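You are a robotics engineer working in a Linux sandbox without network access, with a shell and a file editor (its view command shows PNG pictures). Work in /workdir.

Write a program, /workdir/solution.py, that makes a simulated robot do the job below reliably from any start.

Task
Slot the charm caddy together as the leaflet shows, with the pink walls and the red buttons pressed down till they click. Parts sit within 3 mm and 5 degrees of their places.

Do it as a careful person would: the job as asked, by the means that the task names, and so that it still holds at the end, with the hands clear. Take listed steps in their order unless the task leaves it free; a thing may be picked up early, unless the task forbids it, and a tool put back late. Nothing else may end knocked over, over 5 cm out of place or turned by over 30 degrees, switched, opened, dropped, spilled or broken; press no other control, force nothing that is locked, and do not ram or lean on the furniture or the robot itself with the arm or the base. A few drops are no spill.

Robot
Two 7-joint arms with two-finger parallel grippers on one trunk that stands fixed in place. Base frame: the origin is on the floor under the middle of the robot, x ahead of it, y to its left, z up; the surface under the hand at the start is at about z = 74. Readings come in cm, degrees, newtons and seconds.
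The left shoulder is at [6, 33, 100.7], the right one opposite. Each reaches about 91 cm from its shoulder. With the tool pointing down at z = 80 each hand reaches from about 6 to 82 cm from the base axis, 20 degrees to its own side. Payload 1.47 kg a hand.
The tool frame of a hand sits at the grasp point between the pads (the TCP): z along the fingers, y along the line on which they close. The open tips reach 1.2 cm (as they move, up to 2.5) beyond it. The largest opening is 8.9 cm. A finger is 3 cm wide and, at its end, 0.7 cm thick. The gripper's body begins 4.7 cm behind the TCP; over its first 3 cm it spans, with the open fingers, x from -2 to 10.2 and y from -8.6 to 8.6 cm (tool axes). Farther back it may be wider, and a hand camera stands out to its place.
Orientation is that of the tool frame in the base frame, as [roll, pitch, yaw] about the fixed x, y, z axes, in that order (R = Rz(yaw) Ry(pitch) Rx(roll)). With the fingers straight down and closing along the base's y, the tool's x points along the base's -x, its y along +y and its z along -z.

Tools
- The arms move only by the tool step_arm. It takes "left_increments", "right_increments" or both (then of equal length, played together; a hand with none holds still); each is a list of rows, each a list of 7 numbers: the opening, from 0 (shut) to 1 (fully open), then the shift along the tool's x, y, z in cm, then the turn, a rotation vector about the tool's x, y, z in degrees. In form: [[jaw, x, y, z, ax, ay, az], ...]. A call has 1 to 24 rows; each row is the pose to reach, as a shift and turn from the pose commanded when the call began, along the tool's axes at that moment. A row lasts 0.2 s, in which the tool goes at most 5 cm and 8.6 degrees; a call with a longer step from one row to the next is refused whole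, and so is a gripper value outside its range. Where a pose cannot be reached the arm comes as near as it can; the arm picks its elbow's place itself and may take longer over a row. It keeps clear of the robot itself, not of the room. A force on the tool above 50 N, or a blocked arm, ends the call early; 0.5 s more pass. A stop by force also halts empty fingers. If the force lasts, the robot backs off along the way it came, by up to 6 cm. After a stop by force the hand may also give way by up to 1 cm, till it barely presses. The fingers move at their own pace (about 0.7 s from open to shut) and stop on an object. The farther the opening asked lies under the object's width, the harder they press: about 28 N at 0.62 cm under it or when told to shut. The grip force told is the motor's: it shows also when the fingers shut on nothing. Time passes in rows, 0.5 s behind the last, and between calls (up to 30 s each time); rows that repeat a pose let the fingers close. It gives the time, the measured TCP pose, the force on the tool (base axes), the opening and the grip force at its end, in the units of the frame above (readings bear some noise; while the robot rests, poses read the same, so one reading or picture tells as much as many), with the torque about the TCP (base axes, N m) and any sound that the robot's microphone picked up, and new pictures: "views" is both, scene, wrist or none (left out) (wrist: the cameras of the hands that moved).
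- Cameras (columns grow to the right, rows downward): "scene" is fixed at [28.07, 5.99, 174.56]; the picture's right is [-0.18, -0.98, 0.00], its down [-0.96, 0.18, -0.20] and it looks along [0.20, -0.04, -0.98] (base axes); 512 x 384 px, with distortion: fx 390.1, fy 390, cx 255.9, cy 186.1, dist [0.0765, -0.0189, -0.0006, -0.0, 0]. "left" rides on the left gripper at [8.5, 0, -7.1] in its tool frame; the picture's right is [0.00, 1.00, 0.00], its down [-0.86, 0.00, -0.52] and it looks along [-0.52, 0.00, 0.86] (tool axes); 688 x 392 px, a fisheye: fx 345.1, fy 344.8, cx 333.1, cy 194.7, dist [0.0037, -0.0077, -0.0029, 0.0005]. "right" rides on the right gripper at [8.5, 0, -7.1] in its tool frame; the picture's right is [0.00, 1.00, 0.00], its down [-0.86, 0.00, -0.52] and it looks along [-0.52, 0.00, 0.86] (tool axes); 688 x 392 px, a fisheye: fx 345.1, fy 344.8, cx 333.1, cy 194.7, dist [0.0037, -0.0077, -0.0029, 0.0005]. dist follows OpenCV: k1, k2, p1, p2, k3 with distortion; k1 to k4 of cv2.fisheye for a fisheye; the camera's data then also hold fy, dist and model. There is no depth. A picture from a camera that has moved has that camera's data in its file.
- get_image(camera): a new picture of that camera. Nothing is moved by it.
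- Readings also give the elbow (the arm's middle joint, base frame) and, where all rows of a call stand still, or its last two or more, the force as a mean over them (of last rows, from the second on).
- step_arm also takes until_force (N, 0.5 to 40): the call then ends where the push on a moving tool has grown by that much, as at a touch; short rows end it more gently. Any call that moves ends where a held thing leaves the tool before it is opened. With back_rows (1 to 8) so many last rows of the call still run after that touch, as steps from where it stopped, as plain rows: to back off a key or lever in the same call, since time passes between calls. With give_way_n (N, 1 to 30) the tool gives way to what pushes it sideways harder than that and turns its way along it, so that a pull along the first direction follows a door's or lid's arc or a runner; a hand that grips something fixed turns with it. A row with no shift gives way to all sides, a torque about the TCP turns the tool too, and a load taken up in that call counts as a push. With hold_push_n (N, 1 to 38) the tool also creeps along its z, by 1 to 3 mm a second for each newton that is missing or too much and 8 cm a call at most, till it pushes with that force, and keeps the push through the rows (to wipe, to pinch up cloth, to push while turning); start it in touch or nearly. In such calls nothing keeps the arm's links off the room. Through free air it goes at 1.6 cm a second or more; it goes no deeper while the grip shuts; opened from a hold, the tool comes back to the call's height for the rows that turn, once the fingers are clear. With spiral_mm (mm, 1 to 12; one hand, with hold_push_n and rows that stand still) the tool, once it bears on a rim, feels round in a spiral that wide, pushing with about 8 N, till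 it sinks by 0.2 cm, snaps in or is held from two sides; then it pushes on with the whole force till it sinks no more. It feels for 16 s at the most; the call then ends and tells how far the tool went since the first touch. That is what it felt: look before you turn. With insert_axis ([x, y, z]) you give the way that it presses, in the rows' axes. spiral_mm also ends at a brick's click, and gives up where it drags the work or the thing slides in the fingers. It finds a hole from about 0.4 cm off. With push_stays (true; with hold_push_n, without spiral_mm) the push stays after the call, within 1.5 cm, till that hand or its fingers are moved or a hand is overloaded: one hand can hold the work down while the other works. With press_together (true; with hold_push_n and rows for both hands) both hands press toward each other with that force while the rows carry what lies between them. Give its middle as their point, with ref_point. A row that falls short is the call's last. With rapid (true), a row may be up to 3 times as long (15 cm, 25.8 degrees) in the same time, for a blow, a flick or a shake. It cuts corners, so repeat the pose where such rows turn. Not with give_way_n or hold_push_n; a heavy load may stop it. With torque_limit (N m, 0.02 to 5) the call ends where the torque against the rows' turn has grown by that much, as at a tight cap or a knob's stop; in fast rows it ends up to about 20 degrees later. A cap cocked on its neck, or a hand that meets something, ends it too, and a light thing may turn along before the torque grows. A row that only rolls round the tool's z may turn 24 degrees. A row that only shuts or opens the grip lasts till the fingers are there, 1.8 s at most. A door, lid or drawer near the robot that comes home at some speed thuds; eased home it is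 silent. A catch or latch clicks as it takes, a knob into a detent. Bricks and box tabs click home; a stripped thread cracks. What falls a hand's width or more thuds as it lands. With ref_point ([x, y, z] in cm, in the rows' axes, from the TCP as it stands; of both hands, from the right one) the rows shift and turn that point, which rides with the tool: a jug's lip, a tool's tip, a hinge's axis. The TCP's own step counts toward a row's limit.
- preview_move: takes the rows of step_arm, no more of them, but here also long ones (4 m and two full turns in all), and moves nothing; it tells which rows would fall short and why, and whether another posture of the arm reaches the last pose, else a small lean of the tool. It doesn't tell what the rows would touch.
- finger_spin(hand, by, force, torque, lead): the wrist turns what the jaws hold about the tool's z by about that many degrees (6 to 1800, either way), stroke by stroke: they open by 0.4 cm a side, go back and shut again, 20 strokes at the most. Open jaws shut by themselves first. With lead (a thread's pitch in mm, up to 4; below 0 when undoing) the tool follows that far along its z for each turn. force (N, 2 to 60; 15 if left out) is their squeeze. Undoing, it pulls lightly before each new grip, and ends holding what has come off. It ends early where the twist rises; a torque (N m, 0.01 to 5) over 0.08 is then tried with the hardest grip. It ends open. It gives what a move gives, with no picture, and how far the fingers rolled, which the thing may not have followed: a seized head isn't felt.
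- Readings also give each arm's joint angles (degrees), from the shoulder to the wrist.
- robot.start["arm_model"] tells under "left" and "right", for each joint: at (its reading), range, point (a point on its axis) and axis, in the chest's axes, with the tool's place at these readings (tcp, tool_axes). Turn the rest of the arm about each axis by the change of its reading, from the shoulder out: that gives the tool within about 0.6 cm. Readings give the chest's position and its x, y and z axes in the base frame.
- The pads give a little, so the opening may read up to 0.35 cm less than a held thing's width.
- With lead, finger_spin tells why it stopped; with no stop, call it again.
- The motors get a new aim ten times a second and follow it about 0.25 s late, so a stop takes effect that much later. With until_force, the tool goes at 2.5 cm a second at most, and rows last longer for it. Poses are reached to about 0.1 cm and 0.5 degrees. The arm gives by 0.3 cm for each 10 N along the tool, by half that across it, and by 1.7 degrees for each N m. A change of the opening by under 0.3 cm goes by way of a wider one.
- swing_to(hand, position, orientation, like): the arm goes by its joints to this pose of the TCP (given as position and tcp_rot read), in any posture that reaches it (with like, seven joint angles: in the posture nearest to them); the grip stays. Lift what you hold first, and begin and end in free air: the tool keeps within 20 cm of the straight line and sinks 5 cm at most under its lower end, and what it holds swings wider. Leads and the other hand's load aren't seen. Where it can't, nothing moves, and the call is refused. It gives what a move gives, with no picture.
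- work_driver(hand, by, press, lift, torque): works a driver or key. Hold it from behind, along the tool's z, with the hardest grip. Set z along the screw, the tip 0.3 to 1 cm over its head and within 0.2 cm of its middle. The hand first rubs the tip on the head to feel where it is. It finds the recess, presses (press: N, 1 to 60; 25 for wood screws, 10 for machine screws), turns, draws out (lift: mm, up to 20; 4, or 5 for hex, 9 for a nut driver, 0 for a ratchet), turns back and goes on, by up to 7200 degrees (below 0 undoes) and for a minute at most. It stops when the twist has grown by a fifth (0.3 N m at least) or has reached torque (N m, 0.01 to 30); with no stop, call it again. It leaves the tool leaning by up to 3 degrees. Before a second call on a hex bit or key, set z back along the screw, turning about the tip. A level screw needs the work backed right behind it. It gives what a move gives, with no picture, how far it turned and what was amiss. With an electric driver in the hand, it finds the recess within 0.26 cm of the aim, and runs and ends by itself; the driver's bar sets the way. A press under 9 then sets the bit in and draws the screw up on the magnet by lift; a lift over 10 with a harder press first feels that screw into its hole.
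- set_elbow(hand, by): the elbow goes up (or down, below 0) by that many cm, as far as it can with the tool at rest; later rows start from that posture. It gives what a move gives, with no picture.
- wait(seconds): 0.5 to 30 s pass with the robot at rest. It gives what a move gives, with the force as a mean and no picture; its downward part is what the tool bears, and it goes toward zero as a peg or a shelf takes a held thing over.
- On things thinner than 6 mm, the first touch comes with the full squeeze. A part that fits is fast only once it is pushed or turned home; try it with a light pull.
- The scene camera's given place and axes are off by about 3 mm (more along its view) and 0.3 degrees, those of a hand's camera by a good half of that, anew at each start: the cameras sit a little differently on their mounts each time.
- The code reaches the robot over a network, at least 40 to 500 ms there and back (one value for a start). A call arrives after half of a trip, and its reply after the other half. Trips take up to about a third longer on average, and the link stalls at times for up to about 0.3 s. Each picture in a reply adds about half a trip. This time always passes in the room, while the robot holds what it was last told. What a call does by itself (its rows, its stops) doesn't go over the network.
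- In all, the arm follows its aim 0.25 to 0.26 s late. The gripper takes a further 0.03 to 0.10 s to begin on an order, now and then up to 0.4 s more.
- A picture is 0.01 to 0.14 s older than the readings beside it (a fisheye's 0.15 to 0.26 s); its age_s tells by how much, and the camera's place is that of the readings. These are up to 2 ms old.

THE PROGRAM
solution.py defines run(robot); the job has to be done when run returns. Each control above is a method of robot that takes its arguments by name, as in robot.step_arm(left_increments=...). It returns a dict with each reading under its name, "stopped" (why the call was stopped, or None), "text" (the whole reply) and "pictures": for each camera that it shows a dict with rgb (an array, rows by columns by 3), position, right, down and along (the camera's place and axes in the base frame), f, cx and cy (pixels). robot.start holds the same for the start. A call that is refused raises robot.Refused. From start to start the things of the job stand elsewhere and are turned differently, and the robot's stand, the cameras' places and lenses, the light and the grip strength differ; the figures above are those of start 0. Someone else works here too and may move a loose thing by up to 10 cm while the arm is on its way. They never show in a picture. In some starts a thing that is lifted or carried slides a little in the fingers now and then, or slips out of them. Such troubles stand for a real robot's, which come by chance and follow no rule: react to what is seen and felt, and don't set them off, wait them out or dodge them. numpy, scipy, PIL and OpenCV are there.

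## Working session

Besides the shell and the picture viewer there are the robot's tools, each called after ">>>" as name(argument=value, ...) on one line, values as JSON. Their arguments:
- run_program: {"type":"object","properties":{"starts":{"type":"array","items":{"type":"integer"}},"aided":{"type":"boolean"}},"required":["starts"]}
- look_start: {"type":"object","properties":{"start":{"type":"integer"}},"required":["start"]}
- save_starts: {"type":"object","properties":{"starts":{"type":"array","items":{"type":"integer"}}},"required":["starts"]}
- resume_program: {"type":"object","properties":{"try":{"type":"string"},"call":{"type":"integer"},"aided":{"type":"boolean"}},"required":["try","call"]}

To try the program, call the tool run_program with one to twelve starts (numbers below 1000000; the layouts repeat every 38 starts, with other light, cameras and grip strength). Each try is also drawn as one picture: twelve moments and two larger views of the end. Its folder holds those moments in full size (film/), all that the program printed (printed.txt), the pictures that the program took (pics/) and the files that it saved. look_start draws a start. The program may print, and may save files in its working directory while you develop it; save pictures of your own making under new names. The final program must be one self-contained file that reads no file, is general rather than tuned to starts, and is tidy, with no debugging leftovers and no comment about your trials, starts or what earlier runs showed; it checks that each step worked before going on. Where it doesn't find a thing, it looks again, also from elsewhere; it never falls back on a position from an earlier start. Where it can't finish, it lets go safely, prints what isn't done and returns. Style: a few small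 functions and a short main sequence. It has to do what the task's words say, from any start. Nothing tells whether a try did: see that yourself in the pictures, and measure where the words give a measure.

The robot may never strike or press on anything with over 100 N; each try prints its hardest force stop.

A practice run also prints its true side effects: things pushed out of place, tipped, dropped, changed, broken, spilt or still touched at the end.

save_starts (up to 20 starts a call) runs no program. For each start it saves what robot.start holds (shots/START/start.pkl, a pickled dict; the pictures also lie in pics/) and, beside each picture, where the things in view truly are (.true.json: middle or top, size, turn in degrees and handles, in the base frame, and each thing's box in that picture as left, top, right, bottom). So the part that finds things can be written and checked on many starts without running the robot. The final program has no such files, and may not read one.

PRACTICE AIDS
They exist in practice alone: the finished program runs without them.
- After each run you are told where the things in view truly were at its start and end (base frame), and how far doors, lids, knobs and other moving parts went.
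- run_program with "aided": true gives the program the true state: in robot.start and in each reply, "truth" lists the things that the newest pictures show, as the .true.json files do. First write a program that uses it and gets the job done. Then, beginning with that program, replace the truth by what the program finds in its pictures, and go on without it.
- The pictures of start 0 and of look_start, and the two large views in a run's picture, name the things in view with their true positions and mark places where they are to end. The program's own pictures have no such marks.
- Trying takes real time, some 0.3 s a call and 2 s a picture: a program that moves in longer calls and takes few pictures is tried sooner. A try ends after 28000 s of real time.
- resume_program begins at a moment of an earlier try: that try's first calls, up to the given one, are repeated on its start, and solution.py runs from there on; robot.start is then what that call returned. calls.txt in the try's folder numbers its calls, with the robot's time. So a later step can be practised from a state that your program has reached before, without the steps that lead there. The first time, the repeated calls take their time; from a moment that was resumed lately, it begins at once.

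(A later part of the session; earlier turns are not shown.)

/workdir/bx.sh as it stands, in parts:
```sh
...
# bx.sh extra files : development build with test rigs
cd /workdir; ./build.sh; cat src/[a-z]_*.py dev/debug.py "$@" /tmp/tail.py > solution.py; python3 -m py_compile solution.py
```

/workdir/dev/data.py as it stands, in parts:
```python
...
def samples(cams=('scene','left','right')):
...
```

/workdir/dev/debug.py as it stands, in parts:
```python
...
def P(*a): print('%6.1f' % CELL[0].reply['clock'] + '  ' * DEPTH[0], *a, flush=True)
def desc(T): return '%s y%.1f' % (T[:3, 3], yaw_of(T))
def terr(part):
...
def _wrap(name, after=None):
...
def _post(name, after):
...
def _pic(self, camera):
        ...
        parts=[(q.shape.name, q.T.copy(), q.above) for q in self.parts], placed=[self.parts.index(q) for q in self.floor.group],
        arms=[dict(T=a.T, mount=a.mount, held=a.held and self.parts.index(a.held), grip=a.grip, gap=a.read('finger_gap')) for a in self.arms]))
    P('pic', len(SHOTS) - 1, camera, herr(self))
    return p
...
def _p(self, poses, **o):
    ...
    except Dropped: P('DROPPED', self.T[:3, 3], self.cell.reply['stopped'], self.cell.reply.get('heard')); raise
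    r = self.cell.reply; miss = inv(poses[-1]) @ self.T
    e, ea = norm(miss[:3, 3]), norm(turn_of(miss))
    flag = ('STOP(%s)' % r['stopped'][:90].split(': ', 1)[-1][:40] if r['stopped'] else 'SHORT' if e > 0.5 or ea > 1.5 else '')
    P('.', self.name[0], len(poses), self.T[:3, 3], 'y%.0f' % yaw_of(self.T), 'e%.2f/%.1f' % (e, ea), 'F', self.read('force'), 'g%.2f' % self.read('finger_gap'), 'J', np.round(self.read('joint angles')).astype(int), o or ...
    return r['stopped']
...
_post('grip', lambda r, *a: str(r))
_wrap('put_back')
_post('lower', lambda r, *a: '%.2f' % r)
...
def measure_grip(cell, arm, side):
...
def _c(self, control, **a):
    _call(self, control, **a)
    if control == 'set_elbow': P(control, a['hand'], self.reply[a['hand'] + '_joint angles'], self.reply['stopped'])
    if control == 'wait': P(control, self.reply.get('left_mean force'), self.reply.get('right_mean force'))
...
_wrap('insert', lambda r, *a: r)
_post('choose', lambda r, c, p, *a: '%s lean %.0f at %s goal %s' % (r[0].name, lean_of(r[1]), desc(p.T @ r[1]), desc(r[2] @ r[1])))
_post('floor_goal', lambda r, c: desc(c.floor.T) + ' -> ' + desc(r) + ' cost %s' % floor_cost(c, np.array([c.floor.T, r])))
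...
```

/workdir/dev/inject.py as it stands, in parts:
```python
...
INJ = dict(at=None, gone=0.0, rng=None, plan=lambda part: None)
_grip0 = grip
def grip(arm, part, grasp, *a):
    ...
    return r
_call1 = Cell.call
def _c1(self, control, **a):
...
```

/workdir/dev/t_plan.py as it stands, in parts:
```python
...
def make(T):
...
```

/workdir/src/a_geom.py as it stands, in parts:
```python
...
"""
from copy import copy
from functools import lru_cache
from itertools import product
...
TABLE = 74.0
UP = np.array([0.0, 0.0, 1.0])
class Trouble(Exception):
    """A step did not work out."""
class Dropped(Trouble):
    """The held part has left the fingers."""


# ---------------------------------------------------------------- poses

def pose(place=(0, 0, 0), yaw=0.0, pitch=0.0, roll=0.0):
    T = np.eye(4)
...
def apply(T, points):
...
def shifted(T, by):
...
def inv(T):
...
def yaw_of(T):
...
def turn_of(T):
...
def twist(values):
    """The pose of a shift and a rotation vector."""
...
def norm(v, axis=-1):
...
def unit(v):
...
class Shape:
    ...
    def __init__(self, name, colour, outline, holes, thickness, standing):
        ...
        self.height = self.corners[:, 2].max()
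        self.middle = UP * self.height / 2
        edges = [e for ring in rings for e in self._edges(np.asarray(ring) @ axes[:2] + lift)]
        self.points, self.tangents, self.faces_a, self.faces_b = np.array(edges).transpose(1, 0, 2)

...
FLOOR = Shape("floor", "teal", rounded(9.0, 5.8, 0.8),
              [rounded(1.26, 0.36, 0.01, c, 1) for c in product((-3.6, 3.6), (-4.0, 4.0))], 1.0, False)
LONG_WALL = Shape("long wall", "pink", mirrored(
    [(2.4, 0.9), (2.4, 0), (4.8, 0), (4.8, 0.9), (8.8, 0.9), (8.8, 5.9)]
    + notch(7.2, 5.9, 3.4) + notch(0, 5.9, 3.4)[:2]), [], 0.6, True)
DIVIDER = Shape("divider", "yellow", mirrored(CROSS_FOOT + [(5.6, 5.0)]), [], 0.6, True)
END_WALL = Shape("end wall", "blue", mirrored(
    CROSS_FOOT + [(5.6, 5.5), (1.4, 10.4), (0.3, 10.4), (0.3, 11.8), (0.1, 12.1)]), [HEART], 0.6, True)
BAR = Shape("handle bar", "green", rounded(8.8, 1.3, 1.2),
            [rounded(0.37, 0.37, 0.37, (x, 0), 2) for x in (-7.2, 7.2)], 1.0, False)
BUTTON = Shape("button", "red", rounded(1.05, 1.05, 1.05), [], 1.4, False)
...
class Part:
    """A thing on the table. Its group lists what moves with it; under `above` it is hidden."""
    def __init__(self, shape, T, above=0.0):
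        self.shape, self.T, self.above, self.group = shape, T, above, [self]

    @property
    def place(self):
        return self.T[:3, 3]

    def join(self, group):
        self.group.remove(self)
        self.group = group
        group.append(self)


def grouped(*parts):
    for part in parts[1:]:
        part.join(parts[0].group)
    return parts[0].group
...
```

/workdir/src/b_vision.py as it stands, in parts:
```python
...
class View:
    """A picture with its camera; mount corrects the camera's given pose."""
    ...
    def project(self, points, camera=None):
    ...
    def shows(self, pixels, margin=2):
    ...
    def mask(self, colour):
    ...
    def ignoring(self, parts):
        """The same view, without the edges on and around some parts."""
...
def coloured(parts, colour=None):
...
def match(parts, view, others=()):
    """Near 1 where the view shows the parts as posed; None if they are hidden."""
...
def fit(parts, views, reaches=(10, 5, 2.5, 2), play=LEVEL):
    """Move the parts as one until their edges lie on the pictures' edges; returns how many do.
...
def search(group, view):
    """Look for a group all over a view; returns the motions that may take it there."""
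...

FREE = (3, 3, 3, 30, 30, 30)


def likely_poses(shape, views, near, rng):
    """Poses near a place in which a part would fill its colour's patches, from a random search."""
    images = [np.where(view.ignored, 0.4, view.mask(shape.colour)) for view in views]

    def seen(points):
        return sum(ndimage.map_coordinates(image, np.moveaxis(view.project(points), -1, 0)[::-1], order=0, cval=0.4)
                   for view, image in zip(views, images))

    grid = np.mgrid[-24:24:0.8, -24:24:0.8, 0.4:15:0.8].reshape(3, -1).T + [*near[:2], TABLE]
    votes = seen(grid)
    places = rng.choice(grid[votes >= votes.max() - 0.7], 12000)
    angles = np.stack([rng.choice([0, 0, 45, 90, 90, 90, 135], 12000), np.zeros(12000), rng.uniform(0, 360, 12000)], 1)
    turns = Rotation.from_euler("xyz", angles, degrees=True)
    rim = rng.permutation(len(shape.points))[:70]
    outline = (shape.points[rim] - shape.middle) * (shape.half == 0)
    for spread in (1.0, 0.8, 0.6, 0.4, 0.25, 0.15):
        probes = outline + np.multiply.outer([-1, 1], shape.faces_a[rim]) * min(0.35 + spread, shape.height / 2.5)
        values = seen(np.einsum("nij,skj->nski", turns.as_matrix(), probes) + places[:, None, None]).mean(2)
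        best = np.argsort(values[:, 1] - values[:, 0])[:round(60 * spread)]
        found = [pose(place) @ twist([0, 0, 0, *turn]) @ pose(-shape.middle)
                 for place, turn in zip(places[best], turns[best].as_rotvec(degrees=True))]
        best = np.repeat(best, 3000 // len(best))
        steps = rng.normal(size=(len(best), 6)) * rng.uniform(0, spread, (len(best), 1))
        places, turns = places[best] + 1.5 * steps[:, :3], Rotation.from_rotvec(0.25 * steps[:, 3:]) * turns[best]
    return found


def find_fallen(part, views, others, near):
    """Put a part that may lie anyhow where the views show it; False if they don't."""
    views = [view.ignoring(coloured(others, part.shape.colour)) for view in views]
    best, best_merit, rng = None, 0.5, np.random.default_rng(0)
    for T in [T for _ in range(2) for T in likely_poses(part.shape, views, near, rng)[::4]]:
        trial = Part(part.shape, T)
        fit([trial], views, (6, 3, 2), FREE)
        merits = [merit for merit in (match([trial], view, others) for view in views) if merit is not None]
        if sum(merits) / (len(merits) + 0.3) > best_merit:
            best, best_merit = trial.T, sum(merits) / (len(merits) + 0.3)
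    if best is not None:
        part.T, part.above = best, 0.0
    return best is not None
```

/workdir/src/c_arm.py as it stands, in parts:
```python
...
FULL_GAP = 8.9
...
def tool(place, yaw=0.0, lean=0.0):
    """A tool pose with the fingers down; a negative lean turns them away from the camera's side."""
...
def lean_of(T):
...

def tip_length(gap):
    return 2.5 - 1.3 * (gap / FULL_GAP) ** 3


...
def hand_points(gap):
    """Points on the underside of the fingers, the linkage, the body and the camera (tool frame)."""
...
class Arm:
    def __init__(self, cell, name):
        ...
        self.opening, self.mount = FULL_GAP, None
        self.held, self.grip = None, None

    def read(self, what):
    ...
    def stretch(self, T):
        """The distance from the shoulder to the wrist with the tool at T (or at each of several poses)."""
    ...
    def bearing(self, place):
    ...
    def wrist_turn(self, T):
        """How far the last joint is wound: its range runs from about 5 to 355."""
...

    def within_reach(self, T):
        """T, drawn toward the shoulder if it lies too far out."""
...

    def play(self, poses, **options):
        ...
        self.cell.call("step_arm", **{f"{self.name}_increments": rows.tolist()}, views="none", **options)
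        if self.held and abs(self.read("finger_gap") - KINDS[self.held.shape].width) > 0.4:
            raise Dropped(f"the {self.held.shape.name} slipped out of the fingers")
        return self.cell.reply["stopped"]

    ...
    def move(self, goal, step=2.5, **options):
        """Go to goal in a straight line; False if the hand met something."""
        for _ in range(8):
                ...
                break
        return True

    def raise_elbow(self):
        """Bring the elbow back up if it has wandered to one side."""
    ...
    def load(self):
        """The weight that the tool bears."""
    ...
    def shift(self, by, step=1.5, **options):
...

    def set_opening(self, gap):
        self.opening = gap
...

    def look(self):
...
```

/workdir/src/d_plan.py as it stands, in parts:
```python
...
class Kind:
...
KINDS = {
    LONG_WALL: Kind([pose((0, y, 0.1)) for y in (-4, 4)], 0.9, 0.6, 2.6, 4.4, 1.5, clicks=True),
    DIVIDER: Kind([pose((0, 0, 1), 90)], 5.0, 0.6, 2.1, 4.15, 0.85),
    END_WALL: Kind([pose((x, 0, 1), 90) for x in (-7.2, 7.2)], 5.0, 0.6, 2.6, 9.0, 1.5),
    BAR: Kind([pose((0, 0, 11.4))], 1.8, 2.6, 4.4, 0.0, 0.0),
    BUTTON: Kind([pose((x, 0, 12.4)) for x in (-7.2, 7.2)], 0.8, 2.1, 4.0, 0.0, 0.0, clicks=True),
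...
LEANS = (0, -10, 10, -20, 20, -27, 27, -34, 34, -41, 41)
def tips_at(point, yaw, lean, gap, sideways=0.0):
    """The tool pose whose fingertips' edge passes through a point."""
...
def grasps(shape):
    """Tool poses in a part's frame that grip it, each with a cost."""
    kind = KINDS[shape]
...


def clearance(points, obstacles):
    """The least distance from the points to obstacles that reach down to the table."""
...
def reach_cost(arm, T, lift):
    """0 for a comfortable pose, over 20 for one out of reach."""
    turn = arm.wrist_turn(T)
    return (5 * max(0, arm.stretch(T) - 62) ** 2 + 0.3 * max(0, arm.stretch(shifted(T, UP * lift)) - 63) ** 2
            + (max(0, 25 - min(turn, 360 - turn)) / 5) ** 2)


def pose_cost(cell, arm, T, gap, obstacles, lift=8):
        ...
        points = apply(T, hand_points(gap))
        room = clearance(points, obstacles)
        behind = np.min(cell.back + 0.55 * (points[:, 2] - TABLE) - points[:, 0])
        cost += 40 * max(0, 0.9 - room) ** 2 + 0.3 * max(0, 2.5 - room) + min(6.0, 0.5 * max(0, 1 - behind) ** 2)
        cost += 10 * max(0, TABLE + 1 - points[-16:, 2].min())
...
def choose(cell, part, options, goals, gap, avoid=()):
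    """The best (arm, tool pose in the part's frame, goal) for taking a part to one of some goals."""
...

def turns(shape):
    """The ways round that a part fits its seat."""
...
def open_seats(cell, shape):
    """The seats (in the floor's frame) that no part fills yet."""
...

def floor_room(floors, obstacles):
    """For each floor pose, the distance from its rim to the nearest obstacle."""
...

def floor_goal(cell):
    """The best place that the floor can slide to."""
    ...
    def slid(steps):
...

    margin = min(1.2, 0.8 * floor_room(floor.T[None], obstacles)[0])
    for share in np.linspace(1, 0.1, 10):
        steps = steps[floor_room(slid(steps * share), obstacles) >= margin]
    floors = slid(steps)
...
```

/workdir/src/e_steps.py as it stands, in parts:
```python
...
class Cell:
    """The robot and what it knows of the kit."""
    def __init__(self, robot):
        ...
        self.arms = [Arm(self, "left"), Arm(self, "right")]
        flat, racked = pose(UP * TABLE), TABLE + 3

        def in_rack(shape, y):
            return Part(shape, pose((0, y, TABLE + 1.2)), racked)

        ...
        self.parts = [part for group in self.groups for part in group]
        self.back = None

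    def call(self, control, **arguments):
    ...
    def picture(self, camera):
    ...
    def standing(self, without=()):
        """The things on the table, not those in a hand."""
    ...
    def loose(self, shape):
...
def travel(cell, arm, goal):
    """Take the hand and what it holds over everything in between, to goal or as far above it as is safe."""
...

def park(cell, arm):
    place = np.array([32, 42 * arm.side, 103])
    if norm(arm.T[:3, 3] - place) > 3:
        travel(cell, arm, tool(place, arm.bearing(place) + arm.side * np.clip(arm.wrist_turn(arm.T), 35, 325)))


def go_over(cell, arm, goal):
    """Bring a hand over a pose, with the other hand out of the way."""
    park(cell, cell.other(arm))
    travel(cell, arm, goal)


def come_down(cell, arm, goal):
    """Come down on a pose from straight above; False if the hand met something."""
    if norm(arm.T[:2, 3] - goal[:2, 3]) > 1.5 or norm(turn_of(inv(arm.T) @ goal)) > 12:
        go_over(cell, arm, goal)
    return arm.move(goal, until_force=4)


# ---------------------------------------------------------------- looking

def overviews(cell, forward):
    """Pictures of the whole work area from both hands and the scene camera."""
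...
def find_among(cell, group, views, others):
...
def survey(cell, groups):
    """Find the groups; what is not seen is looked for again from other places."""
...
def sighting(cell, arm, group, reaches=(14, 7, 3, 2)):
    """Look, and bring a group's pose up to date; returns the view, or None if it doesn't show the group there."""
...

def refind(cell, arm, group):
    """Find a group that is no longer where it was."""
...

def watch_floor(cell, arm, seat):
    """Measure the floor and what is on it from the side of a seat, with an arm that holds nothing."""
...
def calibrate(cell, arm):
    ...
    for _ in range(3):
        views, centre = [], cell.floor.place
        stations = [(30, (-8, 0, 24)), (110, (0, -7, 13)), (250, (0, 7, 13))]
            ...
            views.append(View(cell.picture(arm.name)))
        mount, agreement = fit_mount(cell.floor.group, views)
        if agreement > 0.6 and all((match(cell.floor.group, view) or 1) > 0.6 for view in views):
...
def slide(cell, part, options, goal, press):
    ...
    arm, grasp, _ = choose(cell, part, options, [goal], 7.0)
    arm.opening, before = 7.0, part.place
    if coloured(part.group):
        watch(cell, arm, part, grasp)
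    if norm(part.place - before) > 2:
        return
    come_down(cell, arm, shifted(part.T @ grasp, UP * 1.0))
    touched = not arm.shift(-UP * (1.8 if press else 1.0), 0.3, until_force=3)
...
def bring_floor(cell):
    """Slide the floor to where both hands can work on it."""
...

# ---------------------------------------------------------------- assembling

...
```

```bash
cd /workdir && cp -r src src_v3 && python3 - <<'E'
def sub(f,a,b):
    s=open(f).read(); assert s.count(a)==1,(f,a,s.count(a)); open(f,'w').write(s.replace(a,b))
def tail(f,a,b):
    s=open(f).read(); assert s.count(a)==1,(f,a,s.count(a)); open(f,'w').write(s[:s.index(a)]+b)
def between(f,a,z,b):
    s=open(f).read(); assert s.count(a)==1 and s.count(z)==1,(f,a,z); open(f,'w').write(s[:s.index(a)]+b+s[s.index(z):])
g='src/a_geom.py'
sub(g,"from copy import copy\n","from contextlib import suppress\nfrom copy import copy\n")
sub(g,'''        self.shape, self.T, self.above, self.group = shape, T, above, [self]

    @property
    def place(self):
        return self.T[:3, 3]
''','''        self.shape, self.T, self.above, self.group = shape, T, above, [self]
        self.handled = False

    @property
    def place(self):
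        return self.T[:3, 3]

    @property
    def middle(self):
        return apply(self.T, self.shape.middle)

    @property
    def upright(self):
        return self.T[2, 2] > 0.75
''')
sub(g,'''        self.middle = UP * self.height / 2
''','''        self.middle, self.extent = UP * self.height / 2, self.corners[:, :2].max(0)
''')
v='src/b_vision.py'
tail(v,"FREE = (3, 3, 3, 30, 30, 30)",'''def likely_poses(shape, views, near, rng):
    """Poses near a place in which a part would fill its colour's patches, from a random search."""
    images = [np.where(view.ignored, 0.4, view.mask(shape.colour)) for view in views]

    def seen(points):
        return sum(ndimage.map_coordinates(image, np.moveaxis(view.project(points), -1, 0)[::-1], order=0, cval=0.4)
                   for view, image in zip(views, images))

    grid = np.mgrid[-24:24:0.8, -24:24:0.8, 0.4:15:0.8].reshape(3, -1).T + [*near[:2], TABLE]
    votes = seen(grid)
    weights = np.exp(1.5 * votes) * (votes >= 0.6 * votes.max())
    places = rng.choice(grid, 9000, p=weights / weights.sum())
    rolls = rng.choice([0, 45, 90, 90, 135] if shape.standing else [0], len(places))
    turns = Rotation.from_euler("xz", np.stack([rolls, rng.uniform(0, 360, len(places))], 1), degrees=True)
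    rim = rng.permutation(len(shape.points))[:50]
    outline = (shape.points[rim] - shape.middle) * (shape.half == 0)
    for spread in (1.0, 0.8, 0.6, 0.4, 0.25, 0.15):
        probes = outline + np.multiply.outer([-1, 1], shape.faces_a[rim]) * min(0.35 + spread, shape.height / 2)
        values = seen(np.einsum("nij,skj->nski", turns.as_matrix(), probes) + places[:, None, None]).mean(2)
        best = np.argsort(values[:, 1] - values[:, 0])[:round(60 * spread)]
        found = [twist([*place, *turn]) @ pose(-shape.middle)
                 for place, turn in zip(places[best], turns[best].as_rotvec(degrees=True))]
        best = np.repeat(best, 2000 // len(best))
        steps = rng.normal(size=(len(best), 6)) * rng.uniform(0, spread, (len(best), 1)) * tumble(shape)
        places, turns = places[best] + steps[:, :3] / 2, turns[best] * Rotation.from_rotvec(steps[:, 3:] / 2, degrees=True)
    return found


def tumble(shape):
    """How far a fallen part's pose is in doubt."""
    return 3, 3, 3, 30 * shape.standing, 30 * (shape is not BUTTON), 30


def in_rack(part, others):
    return any(not rack.shape.colour and np.all(np.abs(apply(inv(rack.T), part.middle)[:2]) < rack.shape.extent)
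               for rack in others)


def find_fallen(part, views, others, near):
    """Put a part that may lie anyhow where the views show it; False if they don't."""
    views = [view.ignoring(coloured(others, part.shape.colour)) for view in views]
    best, best_merit, rng = None, 0.5, np.random.default_rng(0)
    for T in [part.T] + [T for _ in range(2) for T in likely_poses(part.shape, views, near, rng)[::4]]:
        trial = Part(part.shape, T)
        trial.above = TABLE + 3 if trial.shape.standing and T[2, 2] > 0.6 and in_rack(trial, others) else 0
        fit([trial], views, (8, 4, 2), tumble(part.shape))
        merits = sorted(merit for merit in (match([trial], view, others) for view in views) if merit is not None)
        merits = merits[len(merits) // 3:]
        if sum(merits) / (len(merits) + 0.3) > best_merit and trial.middle[2] > TABLE - 0.5:
            best, best_merit = trial, sum(merits) / (len(merits) + 0.3)
    if best:
        part.T, part.above = best.T, best.above
    return best is not None


def hollowness(button, views):
    """How much darker than its rim the middle of a button's foot looks; None if no view shows the foot."""
    ring = np.array([(np.cos(a), np.sin(a), 0) for a in np.radians(range(0, 360, 30))])
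    contrasts = []
    for view in views:
        inner, outer = [view.project(apply(button.T, np.vstack([r * ring for r in radii])))
                        for radii in ((0.1, 0.25), (0.6, 0.75))]
        if unit(button.place - view.camera[:3, 3]) @ button.T[:3, 2] > 0.35 and view.shows(outer).all():
            inner, outer = [ndimage.map_coordinates(view.value, pixels.T[::-1], order=1) for pixels in (inner, outer)]
            contrasts.append(1 - np.percentile(inner, 30) / (np.median(outer) + 0.01))
    return np.median(contrasts) if contrasts else None


def read_attitude(button, views):
    """Tell from close views whether a button stands, lies on its side or lies on its head."""
    trials = [Part(BUTTON, pose(button.middle, yaw, 0, roll) @ pose(-BUTTON.middle))
              for yaw, roll in [(0, 0)] + [(yaw, 90) for yaw in range(0, 180, 10)]]
    best = max(trials, key=lambda trial: fit([trial], views, (4, 2), (1, 1, 1, 0, 0, 0)) * (1.1 if trial.upright else 1))
    ends = [best, Part(BUTTON, best.T @ pose(2 * BUTTON.middle, roll=180))]
    contrasts = [hollowness(end, views) for end in ends]
    button.T = ends[np.argmax([0.2 if contrast is None else contrast for contrast in contrasts])].T
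''')
a='src/c_arm.py'
sub(a,'''def tip_length(gap):''','''def raised(T, by):
    """A tool pose drawn back, as nearly upward as a part between the fingers allows."""
    return shifted(T, by * unit(UP - T[2, 1] * T[:3, 1]))


def tip_length(gap):''')
sub(a,'''        self.held, self.grip = None, None
''','''        self.held, self.grip, self.width = None, None, None
''')
sub(a,'''    def within_reach(self, T):''','''    def wrist_bend(self, T):
        """Roughly how far the wrist is bent down; on its way through 0 the forearm may spin over."""
        wrist = T[:3, 3] - 24.7 * T[:3, 2] - self.shoulder
        outward = np.degrees(np.arctan2(T[:2, 2] @ unit(wrist[:2]), -T[2, 2]))
        return 0.72 * norm(wrist[:2]) + 1.66 * wrist[2] - outward - 3

    @property
    def spun_over(self):
        return abs(self.read("joint angles")[4]) > 110

    def within_reach(self, T):''')
sub(a,'''        if self.held and abs(self.read("finger_gap") - KINDS[self.held.shape].width) > 0.4:
            raise Dropped(f"the {self.held.shape.name} slipped out of the fingers")
''','''        if self.held and abs(self.read("finger_gap") - self.width) > 0.4:
            part, self.held = self.held, None
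            raise Dropped(self, part)
''')
sub(g,'''    """The held part has left the fingers."""
''','''    """The held part has left the fingers."""

    def __init__(self, arm, part):
        super().__init__(f"the {part.shape.name} slipped out of the fingers")
        self.arm, self.part = arm, part
''')
sub(a,'''        """Go to goal in a straight line; False if the hand met something."""''','''        """Go to goal in a straight line; False if the hand met something or fell short."""''')
sub(a,'''                break
        return True
''','''                break
        miss = inv(poses[-1]) @ self.T
        return norm(miss[:3, 3]) < 2.5 and norm(turn_of(miss)) < 10
''')
sub(a,'''    def set_opening(self, gap):''','''    def draw_back(self, by, step=1.5):
        return self.move(raised(self.T, by), step)

    def set_opening(self, gap):''')
p='src/d_plan.py'
sub(p,'''def clearance(points, obstacles):''','''def edge_grasps(shape):
    """Tool poses in a lying wall's frame, just over two opposite edges or its peg, each with a cost and a width."""
    for roll, yaw, lean in product((90, -90), (0, 180), LEANS[:7]):
        flat, sin = pose(UP * shape.thickness / 2, roll=roll), abs(np.sin(np.radians(lean)))
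        if shape is END_WALL:
            spots = [((0, 0, 12.15), 90, 0.0)] if abs(lean) <= 10 else []
        else:
            out = 6.6 if shape is LONG_WALL else 3.2
            spots = [((x, 0, shape.height - 2.5), 0, 0.0 if x else 1.0) for x in (-out, 0, out)]
        for point, turn, cost in spots:
            T = tips_at(apply(flat, point) + UP * (0.5 + 1.3 * sin), yaw + turn, lean, edge_width(shape))
            yield inv(flat) @ T, cost + (lean / 10) ** 2


def edge_width(shape):
    return 0.6 if shape is END_WALL else 5.0


def corner_grasps(shape):
    """Tool poses in a wall's frame for taking it from the other hand, each with a cost."""
    for side, yaw, lean in product((-1, 0, 1), (0, 180), (0, -20, 20, -45, 45)):
        T = tips_at(np.array([side * (shape.extent[0] - 2), 0, 3.3]), yaw, lean, shape.thickness)
        palm = apply(T, [(x, 0, -3.5) for x in range(-3, 4)])
        if T[0, 2] * side <= 0 and np.all(palm[:, 2] > np.interp(np.abs(palm[:, 0]), (0, 6), (shape.height, 5.9))):
            yield T, abs(side) + (lean / 30) ** 2 + (lean < 0)


def tipping_grasps(button):
    """Leaning tool poses in a tipped button's frame; leaning the other way brings it nearer to upright."""
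    axis = button.T[:3, 2]
    on_side = abs(axis[2]) < 0.5
    foot = button.middle - UP * (1.05 if on_side else 0.7)
    heading = np.degrees(np.arctan2(axis[1], axis[0]))
    for yaw, lean in [(heading, 35), (heading + 180, -35)] if on_side else product(range(0, 360, 20), (35, -35)):
        yield inv(button.T) @ tips_at(foot + UP * 0.55, yaw, lean, 2.1, -0.6 * np.sign(lean)), 0.0


def clearance(points, obstacles):''')
sub(p,'''    turn = arm.wrist_turn(T)
    return (5 * max(0, arm.stretch(T) - 62) ** 2 + 0.3 * max(0, arm.stretch(shifted(T, UP * lift)) - 63) ** 2
            + (max(0, 25 - min(turn, 360 - turn)) / 5) ** 2)
''','''    turn, tilt = arm.wrist_turn(T), np.degrees(np.arccos(np.clip(-T[2, 2], -1, 1)))
    return (5 * max(0, arm.stretch(T) - 62) ** 2 + 0.3 * max(0, arm.stretch(shifted(T, UP * lift)) - 63) ** 2
            + (max(0, 25 + 25 * abs(T[2, 1]) - min(turn, 360 - turn)) / 5) ** 2
            + min(8, (max(0, 10 - arm.wrist_bend(T)) / 8) ** 2) + (max(0, tilt - 46) / 4) ** 2)
''')
sub(p,'''def turns(shape):''','''def meeting(cell, giver):
    """How the other hand takes a wall over: the wall's pose, and that hand's pose in the wall's frame."""
    taker, giving = cell.other(giver), inv(giver.grip)
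    hand = apply(giving, hand_points(giver.width))
    options = []
    for grasp, cost in corner_grasps(giver.held.shape):
        cost += 3 * max(0, 3.5 - norm(apply(grasp, hand_points(3.0))[:, None] - hand).min()) ** 2
        across, up = unit(grasp[:3, 2] - giving[:3, 2]), -unit(grasp[:3, 2] + giving[:3, 2])
        between = pose(grasp[:3, 3])
        between[:3, :3] = np.transpose([np.cross(across, up), across, up])
        for yaw in range(-40, 41, 10):
            T = pose((52, 0, 100), 90 + 90 * taker.side + yaw) @ inv(between)
            options.append((cost + (yaw / 30) ** 2 + reach_cost(giver, T @ giving, 0) + reach_cost(taker, T @ grasp, 0), T, grasp))
    return min(options, key=lambda option: option[0])[1:]


def free_place(cell, arm, attitude):
    """Where the held part can be set down in an attitude, with room around it."""
    shape, obstacles = arm.held.shape, cell.obstacles()
    rest = shifted(attitude, -apply(attitude, shape.middle))
    rest[2, 3] += TABLE - apply(rest, shape.corners)[:, 2].min()
    spots = np.array([pose((x, y, 0), yaw) for x, y in product(range(38, 72, 2), range(-24, 32, 2))
                      if cv2.pointPolygonTest(cell.bench, (x, y), True) > 0.3 * shape.extent[0] for yaw in range(0, 360, 30)])
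    tall = np.vstack([obstacles[obstacles[:, 2] > TABLE + 5], (0, 0, 0)])
    costs = 0.3 * np.maximum(0, 5 - room(spots, shape, obstacles)) ** 2 + 0.1 * np.maximum(0, 8 - room(spots, shape, tall)) ** 2
    costs += 0.05 * norm(spots[:, :2, 3] - (52, 0)) + [reach_cost(arm, spot @ rest @ inv(arm.grip), 6) for spot in spots]
    best = min(np.argsort(costs)[:60], key=lambda i: costs[i] + pose_cost(cell, arm, spots[i] @ rest @ inv(arm.grip), 3.0, obstacles))
    return spots[best] @ rest


def turns(shape):''')
between(p,"def floor_room(floors, obstacles):","def floor_goal(cell):",'''def room(poses, shape, obstacles):
    """For each level pose of a shape, the distance from its rim to the nearest obstacle."""
    points = np.unique(np.round(obstacles[:, :2] * 2) / 2, axis=0)
    beyond = [np.maximum(np.abs(poses[:, :2, i] @ points.T - np.sum(poses[:, :2, i] * poses[:, :2, 3], 1)[:, None]) - half, 0)
              for i, half in enumerate(shape.extent)]
    return np.hypot(*beyond).min(1)


''')
s=open(p).read()
import re
s=s.replace("floor_room(floor.T[None], ","room(floor.T[None], FLOOR, ").replace("floor_room(slid(steps * share), ","room(slid(steps * share), FLOOR, ").replace("floor_room(floors, ","room(floors, FLOOR, ")
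s=s.replace('''        room = clearance(points, obstacles)
''','''        free = clearance(points, obstacles)
''').replace("40 * max(0, 0.9 - room) ** 2 + 0.3 * max(0, 2.5 - room)","40 * max(0, 0.9 - free) ** 2 + 0.3 * max(0, 2.5 - free)")
s=s.replace("each with a cost and a width.","each with a cost.")
open(p,'w').write(s)

e='src/e_steps.py'
sub(e,"def in_rack(shape, y):","def racked(shape, y):")
s=open(e).read()
s=s.replace("flat, racked = pose(UP * TABLE), TABLE + 3","flat = pose(UP * TABLE)").replace("pose((0, y, TABLE + 1.2)), racked)","pose((0, y, TABLE + 1.2)), TABLE + 3)").replace("in_rack(","racked(")
s=s.replace("        self.back = None\n","        self.back, self.bench = None, None\n")
open(e,'w').write(s)
between(e,"def park(cell, arm):","def come_down(cell, arm, goal):",'''def park(cell, arm):
    """Take a hand out of the way, and turn its forearm back if it has spun over."""
    place = [32, 42 * arm.side, 103]
    yaw = arm.bearing(place) + arm.side * np.clip(arm.wrist_turn(arm.T), 35, 325)
    if norm(arm.T[:3, 3] - place) > 3:
        travel(cell, arm, tool(place, yaw))
    if arm.spun_over and not arm.held:
        cell.call("swing_to", hand=arm.name, position=place, orientation=[180, 0, arm.bearing(place)],
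                  like=[0, -40, 0, 140, 0, 80, 0])


def go_over(cell, arm, goal):
    """Bring a hand over a pose, with the other hand out of the way."""
    if arm.spun_over and not arm.held:
        park(cell, arm)
    park(cell, cell.other(arm))
    travel(cell, arm, goal)


''')
between(e,"def refind(cell, arm, group):","def watch_floor(cell, arm, seat):",'''def views_around(cell, arm, centre, stations):
    """Pictures of a place with the hand turned different ways; a station is a wrist turn and an offset."""
    views = []
    for wound, offset in stations if arm.wrist_turn(arm.T) < 180 else stations[::-1]:
        yaw = arm.bearing(centre) + arm.side * wound
        go_over(cell, arm, tool(apply(pose(centre, yaw), offset), yaw))
        views.append(arm.look())
    return views


def locate(cell, part, near):
    """Find how a part lies that fell near a place: from high up first, then from close by."""
    others = cell.standing([part])

    def circle(centre, offset):
        arm = cell.arms[int(centre[1] < 0)]
        arm.opening = FULL_GAP
        return views_around(cell, arm, centre, [(wound, offset) for wound in (60, 180, 300)])

    views = circle(np.append(near[:2], TABLE), (-8, 0, 24))
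    if not find_fallen(part, views, others, near):
        views = overviews(cell, 0) + overviews(cell, 12)
        if not any(find_fallen(part, views, others, place) for place in (near, (58, 22), (58, -22))):
            raise Trouble(f"the {part.shape.name} that fell was not found")
    close = circle(part.middle, (-4, 0, 11))
    find_fallen(part, close + views[:3], others, part.middle)
    if part.shape is BUTTON:
        read_attitude(part, close)


def refind(cell, arm, group):
    """Find a group that is no longer where it was."""
    if group[0].handled:
        locate(cell, group[0], group[0].place)
    elif not find_among(cell, group, [arm.look(), View(cell.picture("scene"))], cell.standing(group)):
        survey(cell, [group])


def watch(cell, arm, part, grasp):
    """Measure a part's group from above and beside a grasp, so that no plate is edge-on; None if it has moved."""
    T = part.T @ grasp
    aside = 5 * T[:3, 1] * np.sign(T[:3, 1] @ (arm.shoulder - T[:3, 3]))
    go_over(cell, arm, tool(T[:3, 3] + aside + UP * 9, yaw_of(T), max(0, lean_of(T))))
    view = sighting(cell, arm, part.group)
    if view is None:
        refind(cell, arm, part.group)
    return view if norm((part.T @ grasp - T)[:3, 3]) < 2 else None


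''')
between(e,"        views, centre = [], cell.floor.place","        mount, agreement = fit_mount",'''        views = views_around(cell, arm, cell.floor.place, [(30, (-8, 0, 24)), (110, (0, -7, 13)), (250, (0, 7, 13))])
''')
sub(e,'''    arm.opening, before = 7.0, part.place
    if coloured(part.group):
        watch(cell, arm, part, grasp)
    if norm(part.place - before) > 2:
        return
''','''    arm.opening = 7.0
    if coloured(part.group) and not watch(cell, arm, part, grasp):
        return
''')
tail(e,"# ---------------------------------------------------------------- assembling",'''# ---------------------------------------------------------------- picking up and setting down

def take_aim(cell, arm, part, grasp):
    """Bring the open fingers just over a part and measure it; False if it has been moved meanwhile."""
    views = [watch(cell, arm, part, grasp)]
    if views[0] is None:
        return False
    fit([part], views, (8, 4, 2), (2, 0.3, 0, 0, 0, 2))
    if not come_down(cell, arm, raised(part.T @ grasp, 4)):
        return False
    if lean_of(grasp) > -12:
        planned = part.place
        views.append(sighting(cell, arm, [part]))
        if views[1] is None or norm(part.place - planned) > 0.7:
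            return False
        fit([part], views, (3, 2))
    return arm.move(raised(part.T @ grasp, 3.5), until_force=4)


def close_on(arm, part, grasp, width):
    """Shut the fingers; False, with the fingers open again, if the part is not between them."""
    opening = arm.opening
    arm.set_opening(0.0)
    if abs(arm.read("finger_gap") - width) > 0.3:
        arm.set_opening(opening)
        return False
    arm.held, arm.grip, arm.width = part, inv(grasp), arm.read("finger_gap")
    arm.grip[[0, 2], 3] = apply(inv(arm.T), part.place)[[0, 2]]
    part.join([])
    part.handled = True
    return True


def grip(arm, part, grasp, width, depths=(-0.3, 0.0)):
    """Lower the fingers round a part, to a depth within a range, and lift it a little; False if that fails."""
    T = part.T @ grasp
    if not (arm.move(raised(T, 1), 0.6, until_force=4) and arm.move(raised(T, -depths[1]), 0.25, until_force=3)):
        arm.draw_back(0.1 + tip_length(width) - tip_length(arm.opening))
    held = arm.T[2, 3] < raised(T, -depths[0])[2, 3] and close_on(arm, part, grasp, width)
    arm.draw_back(3, 0.8)
    return held


def lower(arm, place, entry):
    """Lower the held part into a place that it enters at some height; returns how high over it it stops."""
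    goal = place @ inv(arm.grip)
    arm.move(shifted(goal, UP * (entry + 0.8)), until_force=4)
    arm.move(shifted(goal, -UP * 0.5), 0.3, until_force=6)
    return arm.T[2, 3] - goal[2, 3]


def release(arm):
    arm.held = None
    arm.set_opening(min(FULL_GAP, arm.width + 1.8))
    arm.shift(UP * 6)


def set_down(cell, arm, attitude):
    """Put the held part on a free patch of the table."""
    part, place = arm.held, free_place(cell, arm, attitude)
    come_down(cell, arm, shifted(place @ inv(arm.grip), UP * 4))
    lower(arm, place, 1.0)
    part.T, part.above = place, 0.0
    release(arm)


# ---------------------------------------------------------------- after a fall

def hand_over(cell, giver):
    """Pass a wall that is held by its edges to the other hand, which takes it by its faces; False if that fails."""
    taker, wall = cell.other(giver), giver.held
    T, grasp = meeting(cell, giver)
    go_over(cell, giver, T @ inv(giver.grip))
    taker.opening = 3.0
    for _ in range(2):
        wall.T = giver.T @ giver.grip
        travel(cell, taker, wall.T @ grasp @ pose((0, 0, -11)))
        fit([wall], [giver.look(), taker.look()], (20, 10, 5, 2), (1, 1, 1, 8, 8, 8))
        giver.grip = inv(giver.T) @ wall.T
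        if (taker.move(wall.T @ grasp @ pose((0, 0, -5))) and taker.move(wall.T @ grasp, 0.8, until_force=4)
                and close_on(taker, wall, grasp, wall.shape.thickness)):
            giver.held = None
            giver.set_opening(giver.width + 2)
            giver.move(giver.T @ pose((0, 0, -7)))
            return True
        taker.move(taker.T @ pose((0, 0, -8)))
    return False


def stand_wall(cell, wall, avoid):
    """Pick a lying wall up by its edges and stand it on the table."""
    width = edge_width(wall.shape)
    arm, grasp, _ = choose(cell, wall, edge_grasps(wall.shape), [wall.T], width + 2, avoid)
    arm.opening, lying = width + 2, pose(yaw=-yaw_of(wall.T)) @ wall.T
    if not (come_down(cell, arm, raised(wall.T @ grasp, 3.5)) and grip(arm, wall, grasp, width, (0.35, 2.0))):
        avoid.append((arm, wall.T @ grasp))
        locate(cell, wall, wall.middle)
    elif hand_over(cell, arm):
        set_down(cell, cell.other(arm), pose())
    else:
        set_down(cell, arm, lying)
        locate(cell, wall, wall.middle)


def tip_button(cell, button, avoid):
    """Give a button that lies on its head or its side a quarter turn toward upright."""
    arm, grasp, _ = choose(cell, button, tipping_grasps(button), [button.T], 4.0, avoid)
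    arm.opening, T = 4.0, button.T @ grasp
    if come_down(cell, arm, raised(T, 3.5)) and grip(arm, button, grasp, 2.1):
        set_down(cell, arm, tool((0, 0, 0), 0, -lean_of(T)) @ arm.grip)
    else:
        avoid.append((arm, T))
    locate(cell, button, button.middle)


def recover(cell, arm, part):
    """Get clear of a part that has slipped out of the fingers, and find it."""
    near = apply(arm.T @ arm.grip, part.shape.middle)
    release(arm)
    locate(cell, part, near)


# ---------------------------------------------------------------- assembling

def hover(cell, arm, seat):
    """Hold a part just over its seat, with the floor and the grip measured; False if that failed."""
    floor, other = cell.floor, cell.other(arm)
    for height in (KINDS[arm.held.shape].entry + 5, KINDS[arm.held.shape].entry + 1.4):
        planned = floor.place
        free = come_down(cell, arm, shifted(floor.T @ seat @ inv(arm.grip), UP * height))
        side = watch_floor(cell, other, seat)
        if not free or norm(floor.place - planned) > 1.2:
            return False
        fit(floor.group, [side, arm.look()], (4, 2))
        measure_grip(cell, arm, side)
    return True


def insert(cell, arm, seat):
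    """Put the held part into its seat (in the floor's frame); returns how high it stays, None if it isn't in."""
    kind = KINDS[arm.held.shape]
    for nudge in [(0, 0), (0, 0), (0, 0), (0.25, 0), (-0.25, 0), (0, 0.25), (0, -0.25)]:
        if not hover(cell, arm, seat):
            arm.shift(UP * 4)
            continue
        cell.sounds = ""
        height = lower(arm, cell.floor.T @ seat @ pose((*nudge, 0)), kind.entry)
        if kind.clicks and height < kind.entry - 0.2:
            arm.shift(-UP * 1.5, 0.3, until_force=12)
        if "snap" in cell.sounds or height < min(1.5, kind.entry - 0.3):
            return height
        arm.shift(UP * 1.5, 0.5)
        if arm.load() > 1.7:
            arm.shift(-UP * 1.5, 0.3, until_force=6)
            return height
        arm.shift(UP * (kind.entry + 3 - height), 0.8)
    return None


def press(cell, part):
    """Press a part home with the shut fingertips; returns how high it then stands over its seat."""
    options = [(tips_at(UP * part.shape.height, yaw, lean, 0.0, -1.2 * np.sign(lean)), (lean / 10) ** 2)
               for yaw, lean in product((0, 180), LEANS[:7])]
    arm, grasp, _ = choose(cell, part, options, [part.T], 0.0)
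    arm.opening, T = 0.0, part.T @ grasp
    come_down(cell, arm, shifted(T, UP * (KINDS[part.shape].entry + 1)))
    for force in (4, 20):
        arm.move(shifted(T, -UP * 2), 0.3, until_force=force)
    height = arm.T[2, 3] - T[2, 3]
    arm.shift(UP * 5)
    return height


def confirm(cell, part, height):
    """Make sure that a part just let go sits in its seat, pressed home if need be."""
    def clicked():
        return "snap" in cell.sounds or not KINDS[part.shape].clicks

    for _ in range(2):
        if height > 0.25 or not clicked():
            height = press(cell, part)
    return -0.6 < height < 0.35 and clicked()


def fit_part(cell, part, avoid):
    """Take an upright part to a free seat; False if it isn't there in the end."""
    shape, kind, floor = part.shape, KINDS[part.shape], cell.floor
    seat = max(open_seats(cell, shape), key=lambda seat: (floor.T @ seat)[0, 3])
    arm, grasp, goal = choose(cell, part, grasps(shape), [floor.T @ seat @ turn for turn in turns(shape)], kind.opening, avoid)
    seat, arm.opening, planned = inv(floor.T) @ goal, kind.opening, part.T @ grasp
    if not (take_aim(cell, arm, part, grasp) and grip(arm, part, grasp, kind.width)):
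        avoid.append((arm, planned))
        return False
    height = insert(cell, arm, seat)
    if height is None:
        set_down(cell, arm, pose())
        return False
    release(arm)
    part.T, part.above = floor.T @ seat, 0.0
    part.join(floor.group)
    if not confirm(cell, part, height):
        raise Trouble(f"the {shape.name} has not gone home")
    return True


def install(cell, shape):
    """Fit one part of a kind, setting it right first whenever it has fallen."""
    avoid = []
    for _ in range(14):
        part = min(cell.loose(shape), key=lambda part: (not part.handled, norm(part.place - cell.floor.place)))
        try:
            if not part.upright and shape is not BAR:
                (stand_wall if shape.standing else tip_button)(cell, part, avoid)
            elif fit_part(cell, part, avoid):
                return
        except Dropped as drop:
            recover(cell, drop.arm, drop.part)
    raise Trouble(f"the {shape.name} could not be fitted")


def assemble(cell):
    survey(cell, cell.groups)
    cell.back = cell.obstacles()[:, 0].max() + 3
    cell.bench = cv2.convexHull(cell.obstacles()[:, :2].astype(np.float32))
    rack_home = cell.long_rack.T
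    bring_rack(cell)
    drawn = cell.long_rack.T @ inv(rack_home)
    bring_floor(cell)
    for arm in cell.arms[::-1]:
        calibrate(cell, arm)
    for shape, kind in KINDS.items():
        for _ in kind.seats:
            install(cell, shape)
        if shape is LONG_WALL:
            return_rack(cell, inv(drawn) @ cell.long_rack.T)


def run(robot):
    cell = Cell(robot)
    try:
        assemble(cell)
    except Trouble as trouble:
        left_over = [part.shape.name for shape in KINDS for part in cell.loose(shape)]
        print(f"Not finished: {trouble}. Still to be fitted: {', '.join(left_over) or 'nothing else'}.")
    for arm in sorted(cell.arms, key=lambda arm: arm.held is None):
        with suppress(Trouble):
            if arm.held:
                set_down(cell, arm, pose(yaw=-yaw_of(arm.T)) @ arm.T @ arm.grip)
            park(cell, arm)
''')
d='dev/debug.py'
s=open(d).read()
s=s.replace("_wrap('put_back')","""_wrap('set_down'); _wrap('stand_wall'); _wrap('tip_button'); _wrap('hand_over', lambda r, *a: r)
_wrap('locate', lambda r, c, p, *a: '%s up %s above %s %s' % (p.middle, p.T[:3, 2], p.above, terr(p)))
_post('find_fallen', lambda r, p, *a: '%s %s tilt %.0f %s' % (r, p.middle, np.degrees(np.arccos(p.T[2, 2])), terr(p)))
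_post('hollowness', lambda r, *a: str(r))
_post('free_place', lambda r, c, a, *x: desc(r) + ' tool ' + desc(r @ inv(a.grip)) + ' room %.1f' % room(pose(r[:3, 3], yaw_of(r))[None], a.held.shape, c.obstacles())[0])
_post('meeting', lambda r, c, g: 'giver %s z%s taker %s z%s lean %.0f at %s' % (desc(r[0] @ inv(g.grip)), (r[0] @ inv(g.grip))[:3, 2], desc(r[0] @ r[1]), (r[0] @ r[1])[:3, 2], lean_of(r[1]), r[1][:3, 3]))""")
s=s.replace("if control == 'set_elbow'","if control in ('set_elbow', 'swing_to')")
s=s.replace("'%s lean %.0f at %s goal %s' % (r[0].name, lean_of(r[1]),","'%s lean %.0f at %s goal %s' % (r[0].name, lean_of(p.T @ r[1]),")
s=s.replace("for a in self.arms]))","for a in self.arms], racks=[q.T for q in self.parts if not q.shape.colour]))")
open(d,'w').write(s)
i='dev/inject.py'
between(i,"_grip0 = grip","_call1 = Cell.call",'''_close0 = close_on
def close_on(arm, part, *a):
    r = _close0(arm, part, *a)
    if r:
        if INJ['rng'] is None: INJ['rng'] = random.Random(int(1000 * arm.cell.robot.start['left_position'][0]) + SEED)
        part.count = getattr(part, 'count', 0) + 1
        INJ['at'], INJ['gone'] = INJ['plan'](part), 0.0
        P('inject at', INJ['at'])
    return r
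''')
E
cat > dev/x_all.py <<'E'

SEED = 1
def _plan(part):
    seen = INJ.setdefault('seen', [])
    if part.shape in seen or part.shape not in WHICH: return None
    seen.append(part.shape)
    return INJ['rng'].uniform(7, 30)
INJ['plan'] = _plan
WHICH = [LONG_WALL, DIVIDER, END_WALL, BAR, BUTTON]
E
./bx.sh dev/inject.py dev/x_all.py && cat dev/t_plan.py
```

```text
import time,glob
exec(''.join(open(f).read() for f in sorted(glob.glob('/workdir/src/*.py'))));exec(open('/workdir/dev/data.py').read())
np.set_printoptions(precision=1,suppress=True)
class Rb: start=pickle.load(open('/workdir/shots/0/start.pkl','rb'))
def make(T):
    c=Cell(Rb);tp=true_parts(T);g=lambda s:[p for p in tp if p.shape is s]
    if len(g(LONG_WALL))<2 or len(g(END_WALL))<2 or len(g(BUTTON))<2 or not g(BAR): return None
    c.floor.T=g(FLOOR)[0].T;c.loose(BAR)[0].T=g(BAR)[0].T
    for a,b in zip(c.loose(BUTTON),g(BUTTON)): a.T=b.T
    for s in (LONG_WALL,END_WALL):
        a,b=g(s)[:2];move_group(c.loose(s)[0].group,pose((a.place+b.place)/2*[1,1,0],yaw_of(a.T)))
    c.back=c.obstacles()[:,0].max()+3
    return c
if __name__=='__main__':
  for n,pic,T in samples(('scene',)):
    if n.startswith('start'): continue
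    c=make(T)
    if c is None: print(n,'incomplete');continue
    t0=time.time();g=floor_goal(c)
    line='%s (%.0f,%.0f,%.0f)->(%.0f,%.0f,%.0f) %s'%(n[:-5],*c.floor.place[:2],yaw_of(c.floor.T),*g[:2,3],yaw_of(g),floor_cost(c,np.array([c.floor.T,g])))
    c.floor.T=g
    for shape,kind in KINDS.items():
        for _ in kind.seats:
            seat=max(open_seats(c,shape),key=lambda seat:(c.floor.T@seat)[0,3]);part=min(c.loose(shape),key=lambda p:norm(p.place-c.floor.place))
            arm,grasp,goal=choose(c,part,list(grasps(shape)),[c.floor.T@seat@t for t in turns(shape)],kind.opening)
            ob=c.obstacles([part]);cost=pose_cost(c,arm,part.T@grasp,kind.opening,ob)+pose_cost(c,arm,goal@grasp,kind.opening,ob)
            line+=' |%s%s %.0f l%.0f'%(shape.name[0],arm.name[0],cost,lean_of(grasp))
            part.T=goal;part.join(c.floor.group)
    print(line,'%.0fs'%(time.time()-t0),flush=True)
```

```bash
cd /workdir && cat > dev/t_meet.py <<'E'
__name__='x';exec(open('/workdir/dev/t_plan.py').read())
n,pic,T=next(samples(('scene',)))
for shape,at,yaw in ((LONG_WALL,(52,16),20),(LONG_WALL,(72,30),95),(DIVIDER,(48,-4),70),(DIVIDER,(66,-14),0),(END_WALL,(46,-12),0),(END_WALL,(66,-14),100)):
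    c=make(T);c.bench=cv2.convexHull(c.obstacles()[:,:2].astype(np.float32));p=c.loose(shape)[0];p.join([]);p.T=pose((*at,74.3),yaw,0,90)@pose(-shape.middle)
    t0=time.time();w=edge_width(shape)
    arm,grasp,_=choose(c,p,edge_grasps(shape),[p.T],w+2)
    print(shape.name,arm.name,(p.T@grasp)[:3,3],'yaw %.0f lean %.0f'%(yaw_of(p.T@grasp),lean_of(p.T@grasp)),'in part',grasp[:3,3],'cost %.1f'%pose_cost(c,arm,p.T@grasp,w+2,c.obstacles([p])))
    arm.held,arm.grip,arm.width=p,inv(grasp),w
    M,g=meeting(c,arm);o=c.other(arm)
    print('   meet',[(a.name,X[:3,3],X[:3,2],'yaw %.0f wound %.0f bend %.0f'%(yaw_of(X),a.wrist_turn(X),a.wrist_bend(X))) for a,X in ((arm,M@grasp),(o,M@g))],'taker',g[:3,3],'lean %.0f'%lean_of(g),'apart %.1f'%norm(apply(g,hand_points(3.))[:,None]-apply(grasp,hand_points(w))).min())
    arm.held=None;o.held,o.grip=p,inv(g)
    F=free_place(c,o,pose());print('   down',F[:3,3],'%.0f'%yaw_of(F),room(F[None],shape,c.obstacles()),'%.1f'%pose_cost(c,o,F@g,3.,c.obstacles()),'%.1fs'%(time.time()-t0))
E
python3 dev/t_meet.py
```

```text
long wall left [46.  13.3 77.1] yaw 20 lean -0 in part [-6.6  2.8  3.4] cost 0.0
   meet [('left', array([ 44.5,   1.2, 100.3]), array([ 0.2, -0.7, -0.7]), 'yaw 20 wound 45 bend 16'), ('right', array([ 52.,  -0., 100.]), array([-0.2,  0.7, -0.7]), 'yaw -160 wound 178 bend 66')] taker [0.  0.  5.8] lean 0 apart 3.5
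   down [48.  8. 74.] 90 [5.5] 0.0 1.9s
long wall left [73.  23.9 77.3] yaw 95 lean 10 in part [-6.2  3.   3.4] cost 16.9
   meet [('left', array([48.8,  7.1, 98. ]), array([-0.3, -0.6, -0.7]), 'yaw -56 wound 316 bend 76'), ('right', array([ 52.,   0., 100.]), array([ 0.3,  0.6, -0.7]), 'yaw -17 wound 43 bend 18')] taker [0.9 0.  5.6] lean 20 apart 4.3
   down [48.  8. 74.] 90 [5.5] 0.0 2.1s
divider right [49.  -1.4 77.3] yaw -110 lean 10 in part [2.8 3.  2.5] cost 0.6
   meet [('right', array([44.4, -1.1, 98.9]), array([ 0.2,  0.7, -0.7]), 'yaw -20 wound 46 bend 13'), ('left', array([ 52.,  -0., 100.]), array([-0.2, -0.7, -0.7]), 'yaw 146 wound 164 bend 66')] taker [-3.6  0.   5.8] lean 0 apart 3.3
   down [48.  4. 74.] 90 [5.3] 0.0 2.0s
divider right [ 69.2 -14.   77.1] yaw 180 lean 0 in part [3.2 2.8 2.5] cost 0.0
   meet [('right', array([44.1, -1.7, 99.6]), array([ 0.2,  0.7, -0.7]), 'yaw -20 wound 45 bend 15'), ('left', array([ 52.,   0., 100.]), array([-0.2, -0.7, -0.7]), 'yaw 160 wound 178 bend 66')] taker [-3.6  0.   5.8] lean 0 apart 4.0
   down [48.  4. 74.] 90 [5.3] 0.0 2.2s
end wall right [ 46.  -18.1  77.3] yaw 90 lean 0 in part [ 0.   3.  12.2] cost 6.9
   meet [('right', array([ 58.4,   1.1, 105.4]), array([ 0. ,  0.7, -0.7]), 'yaw -104 wound 122 bend 56'), ('left', array([ 52.,   0., 100.]), array([-0. , -0.7, -0.7]), 'yaw 180 wound 199 bend 42')] taker [4.5 0.  5.6] lean 20 apart 0.9
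   down [48.  4. 74.] 90 [5.3] 0.0 2.0s
end wall right [ 71.6 -13.   77.5] yaw -170 lean 10 in part [ 0.   3.2 11.7] cost 0.0
   meet [('right', array([ 58.4,   1.4, 104.8]), array([ 0. ,  0.8, -0.6]), 'yaw -103 wound 120 bend 51'), ('left', array([ 52.,   0., 100.]), array([-0. , -0.8, -0.6]), 'yaw -175 wound 202 bend 38')] taker [4.5 0.  5.6] lean 20 apart 0.7
   down [48.  4. 74.] 90 [5.3] 0.0 2.3s
```

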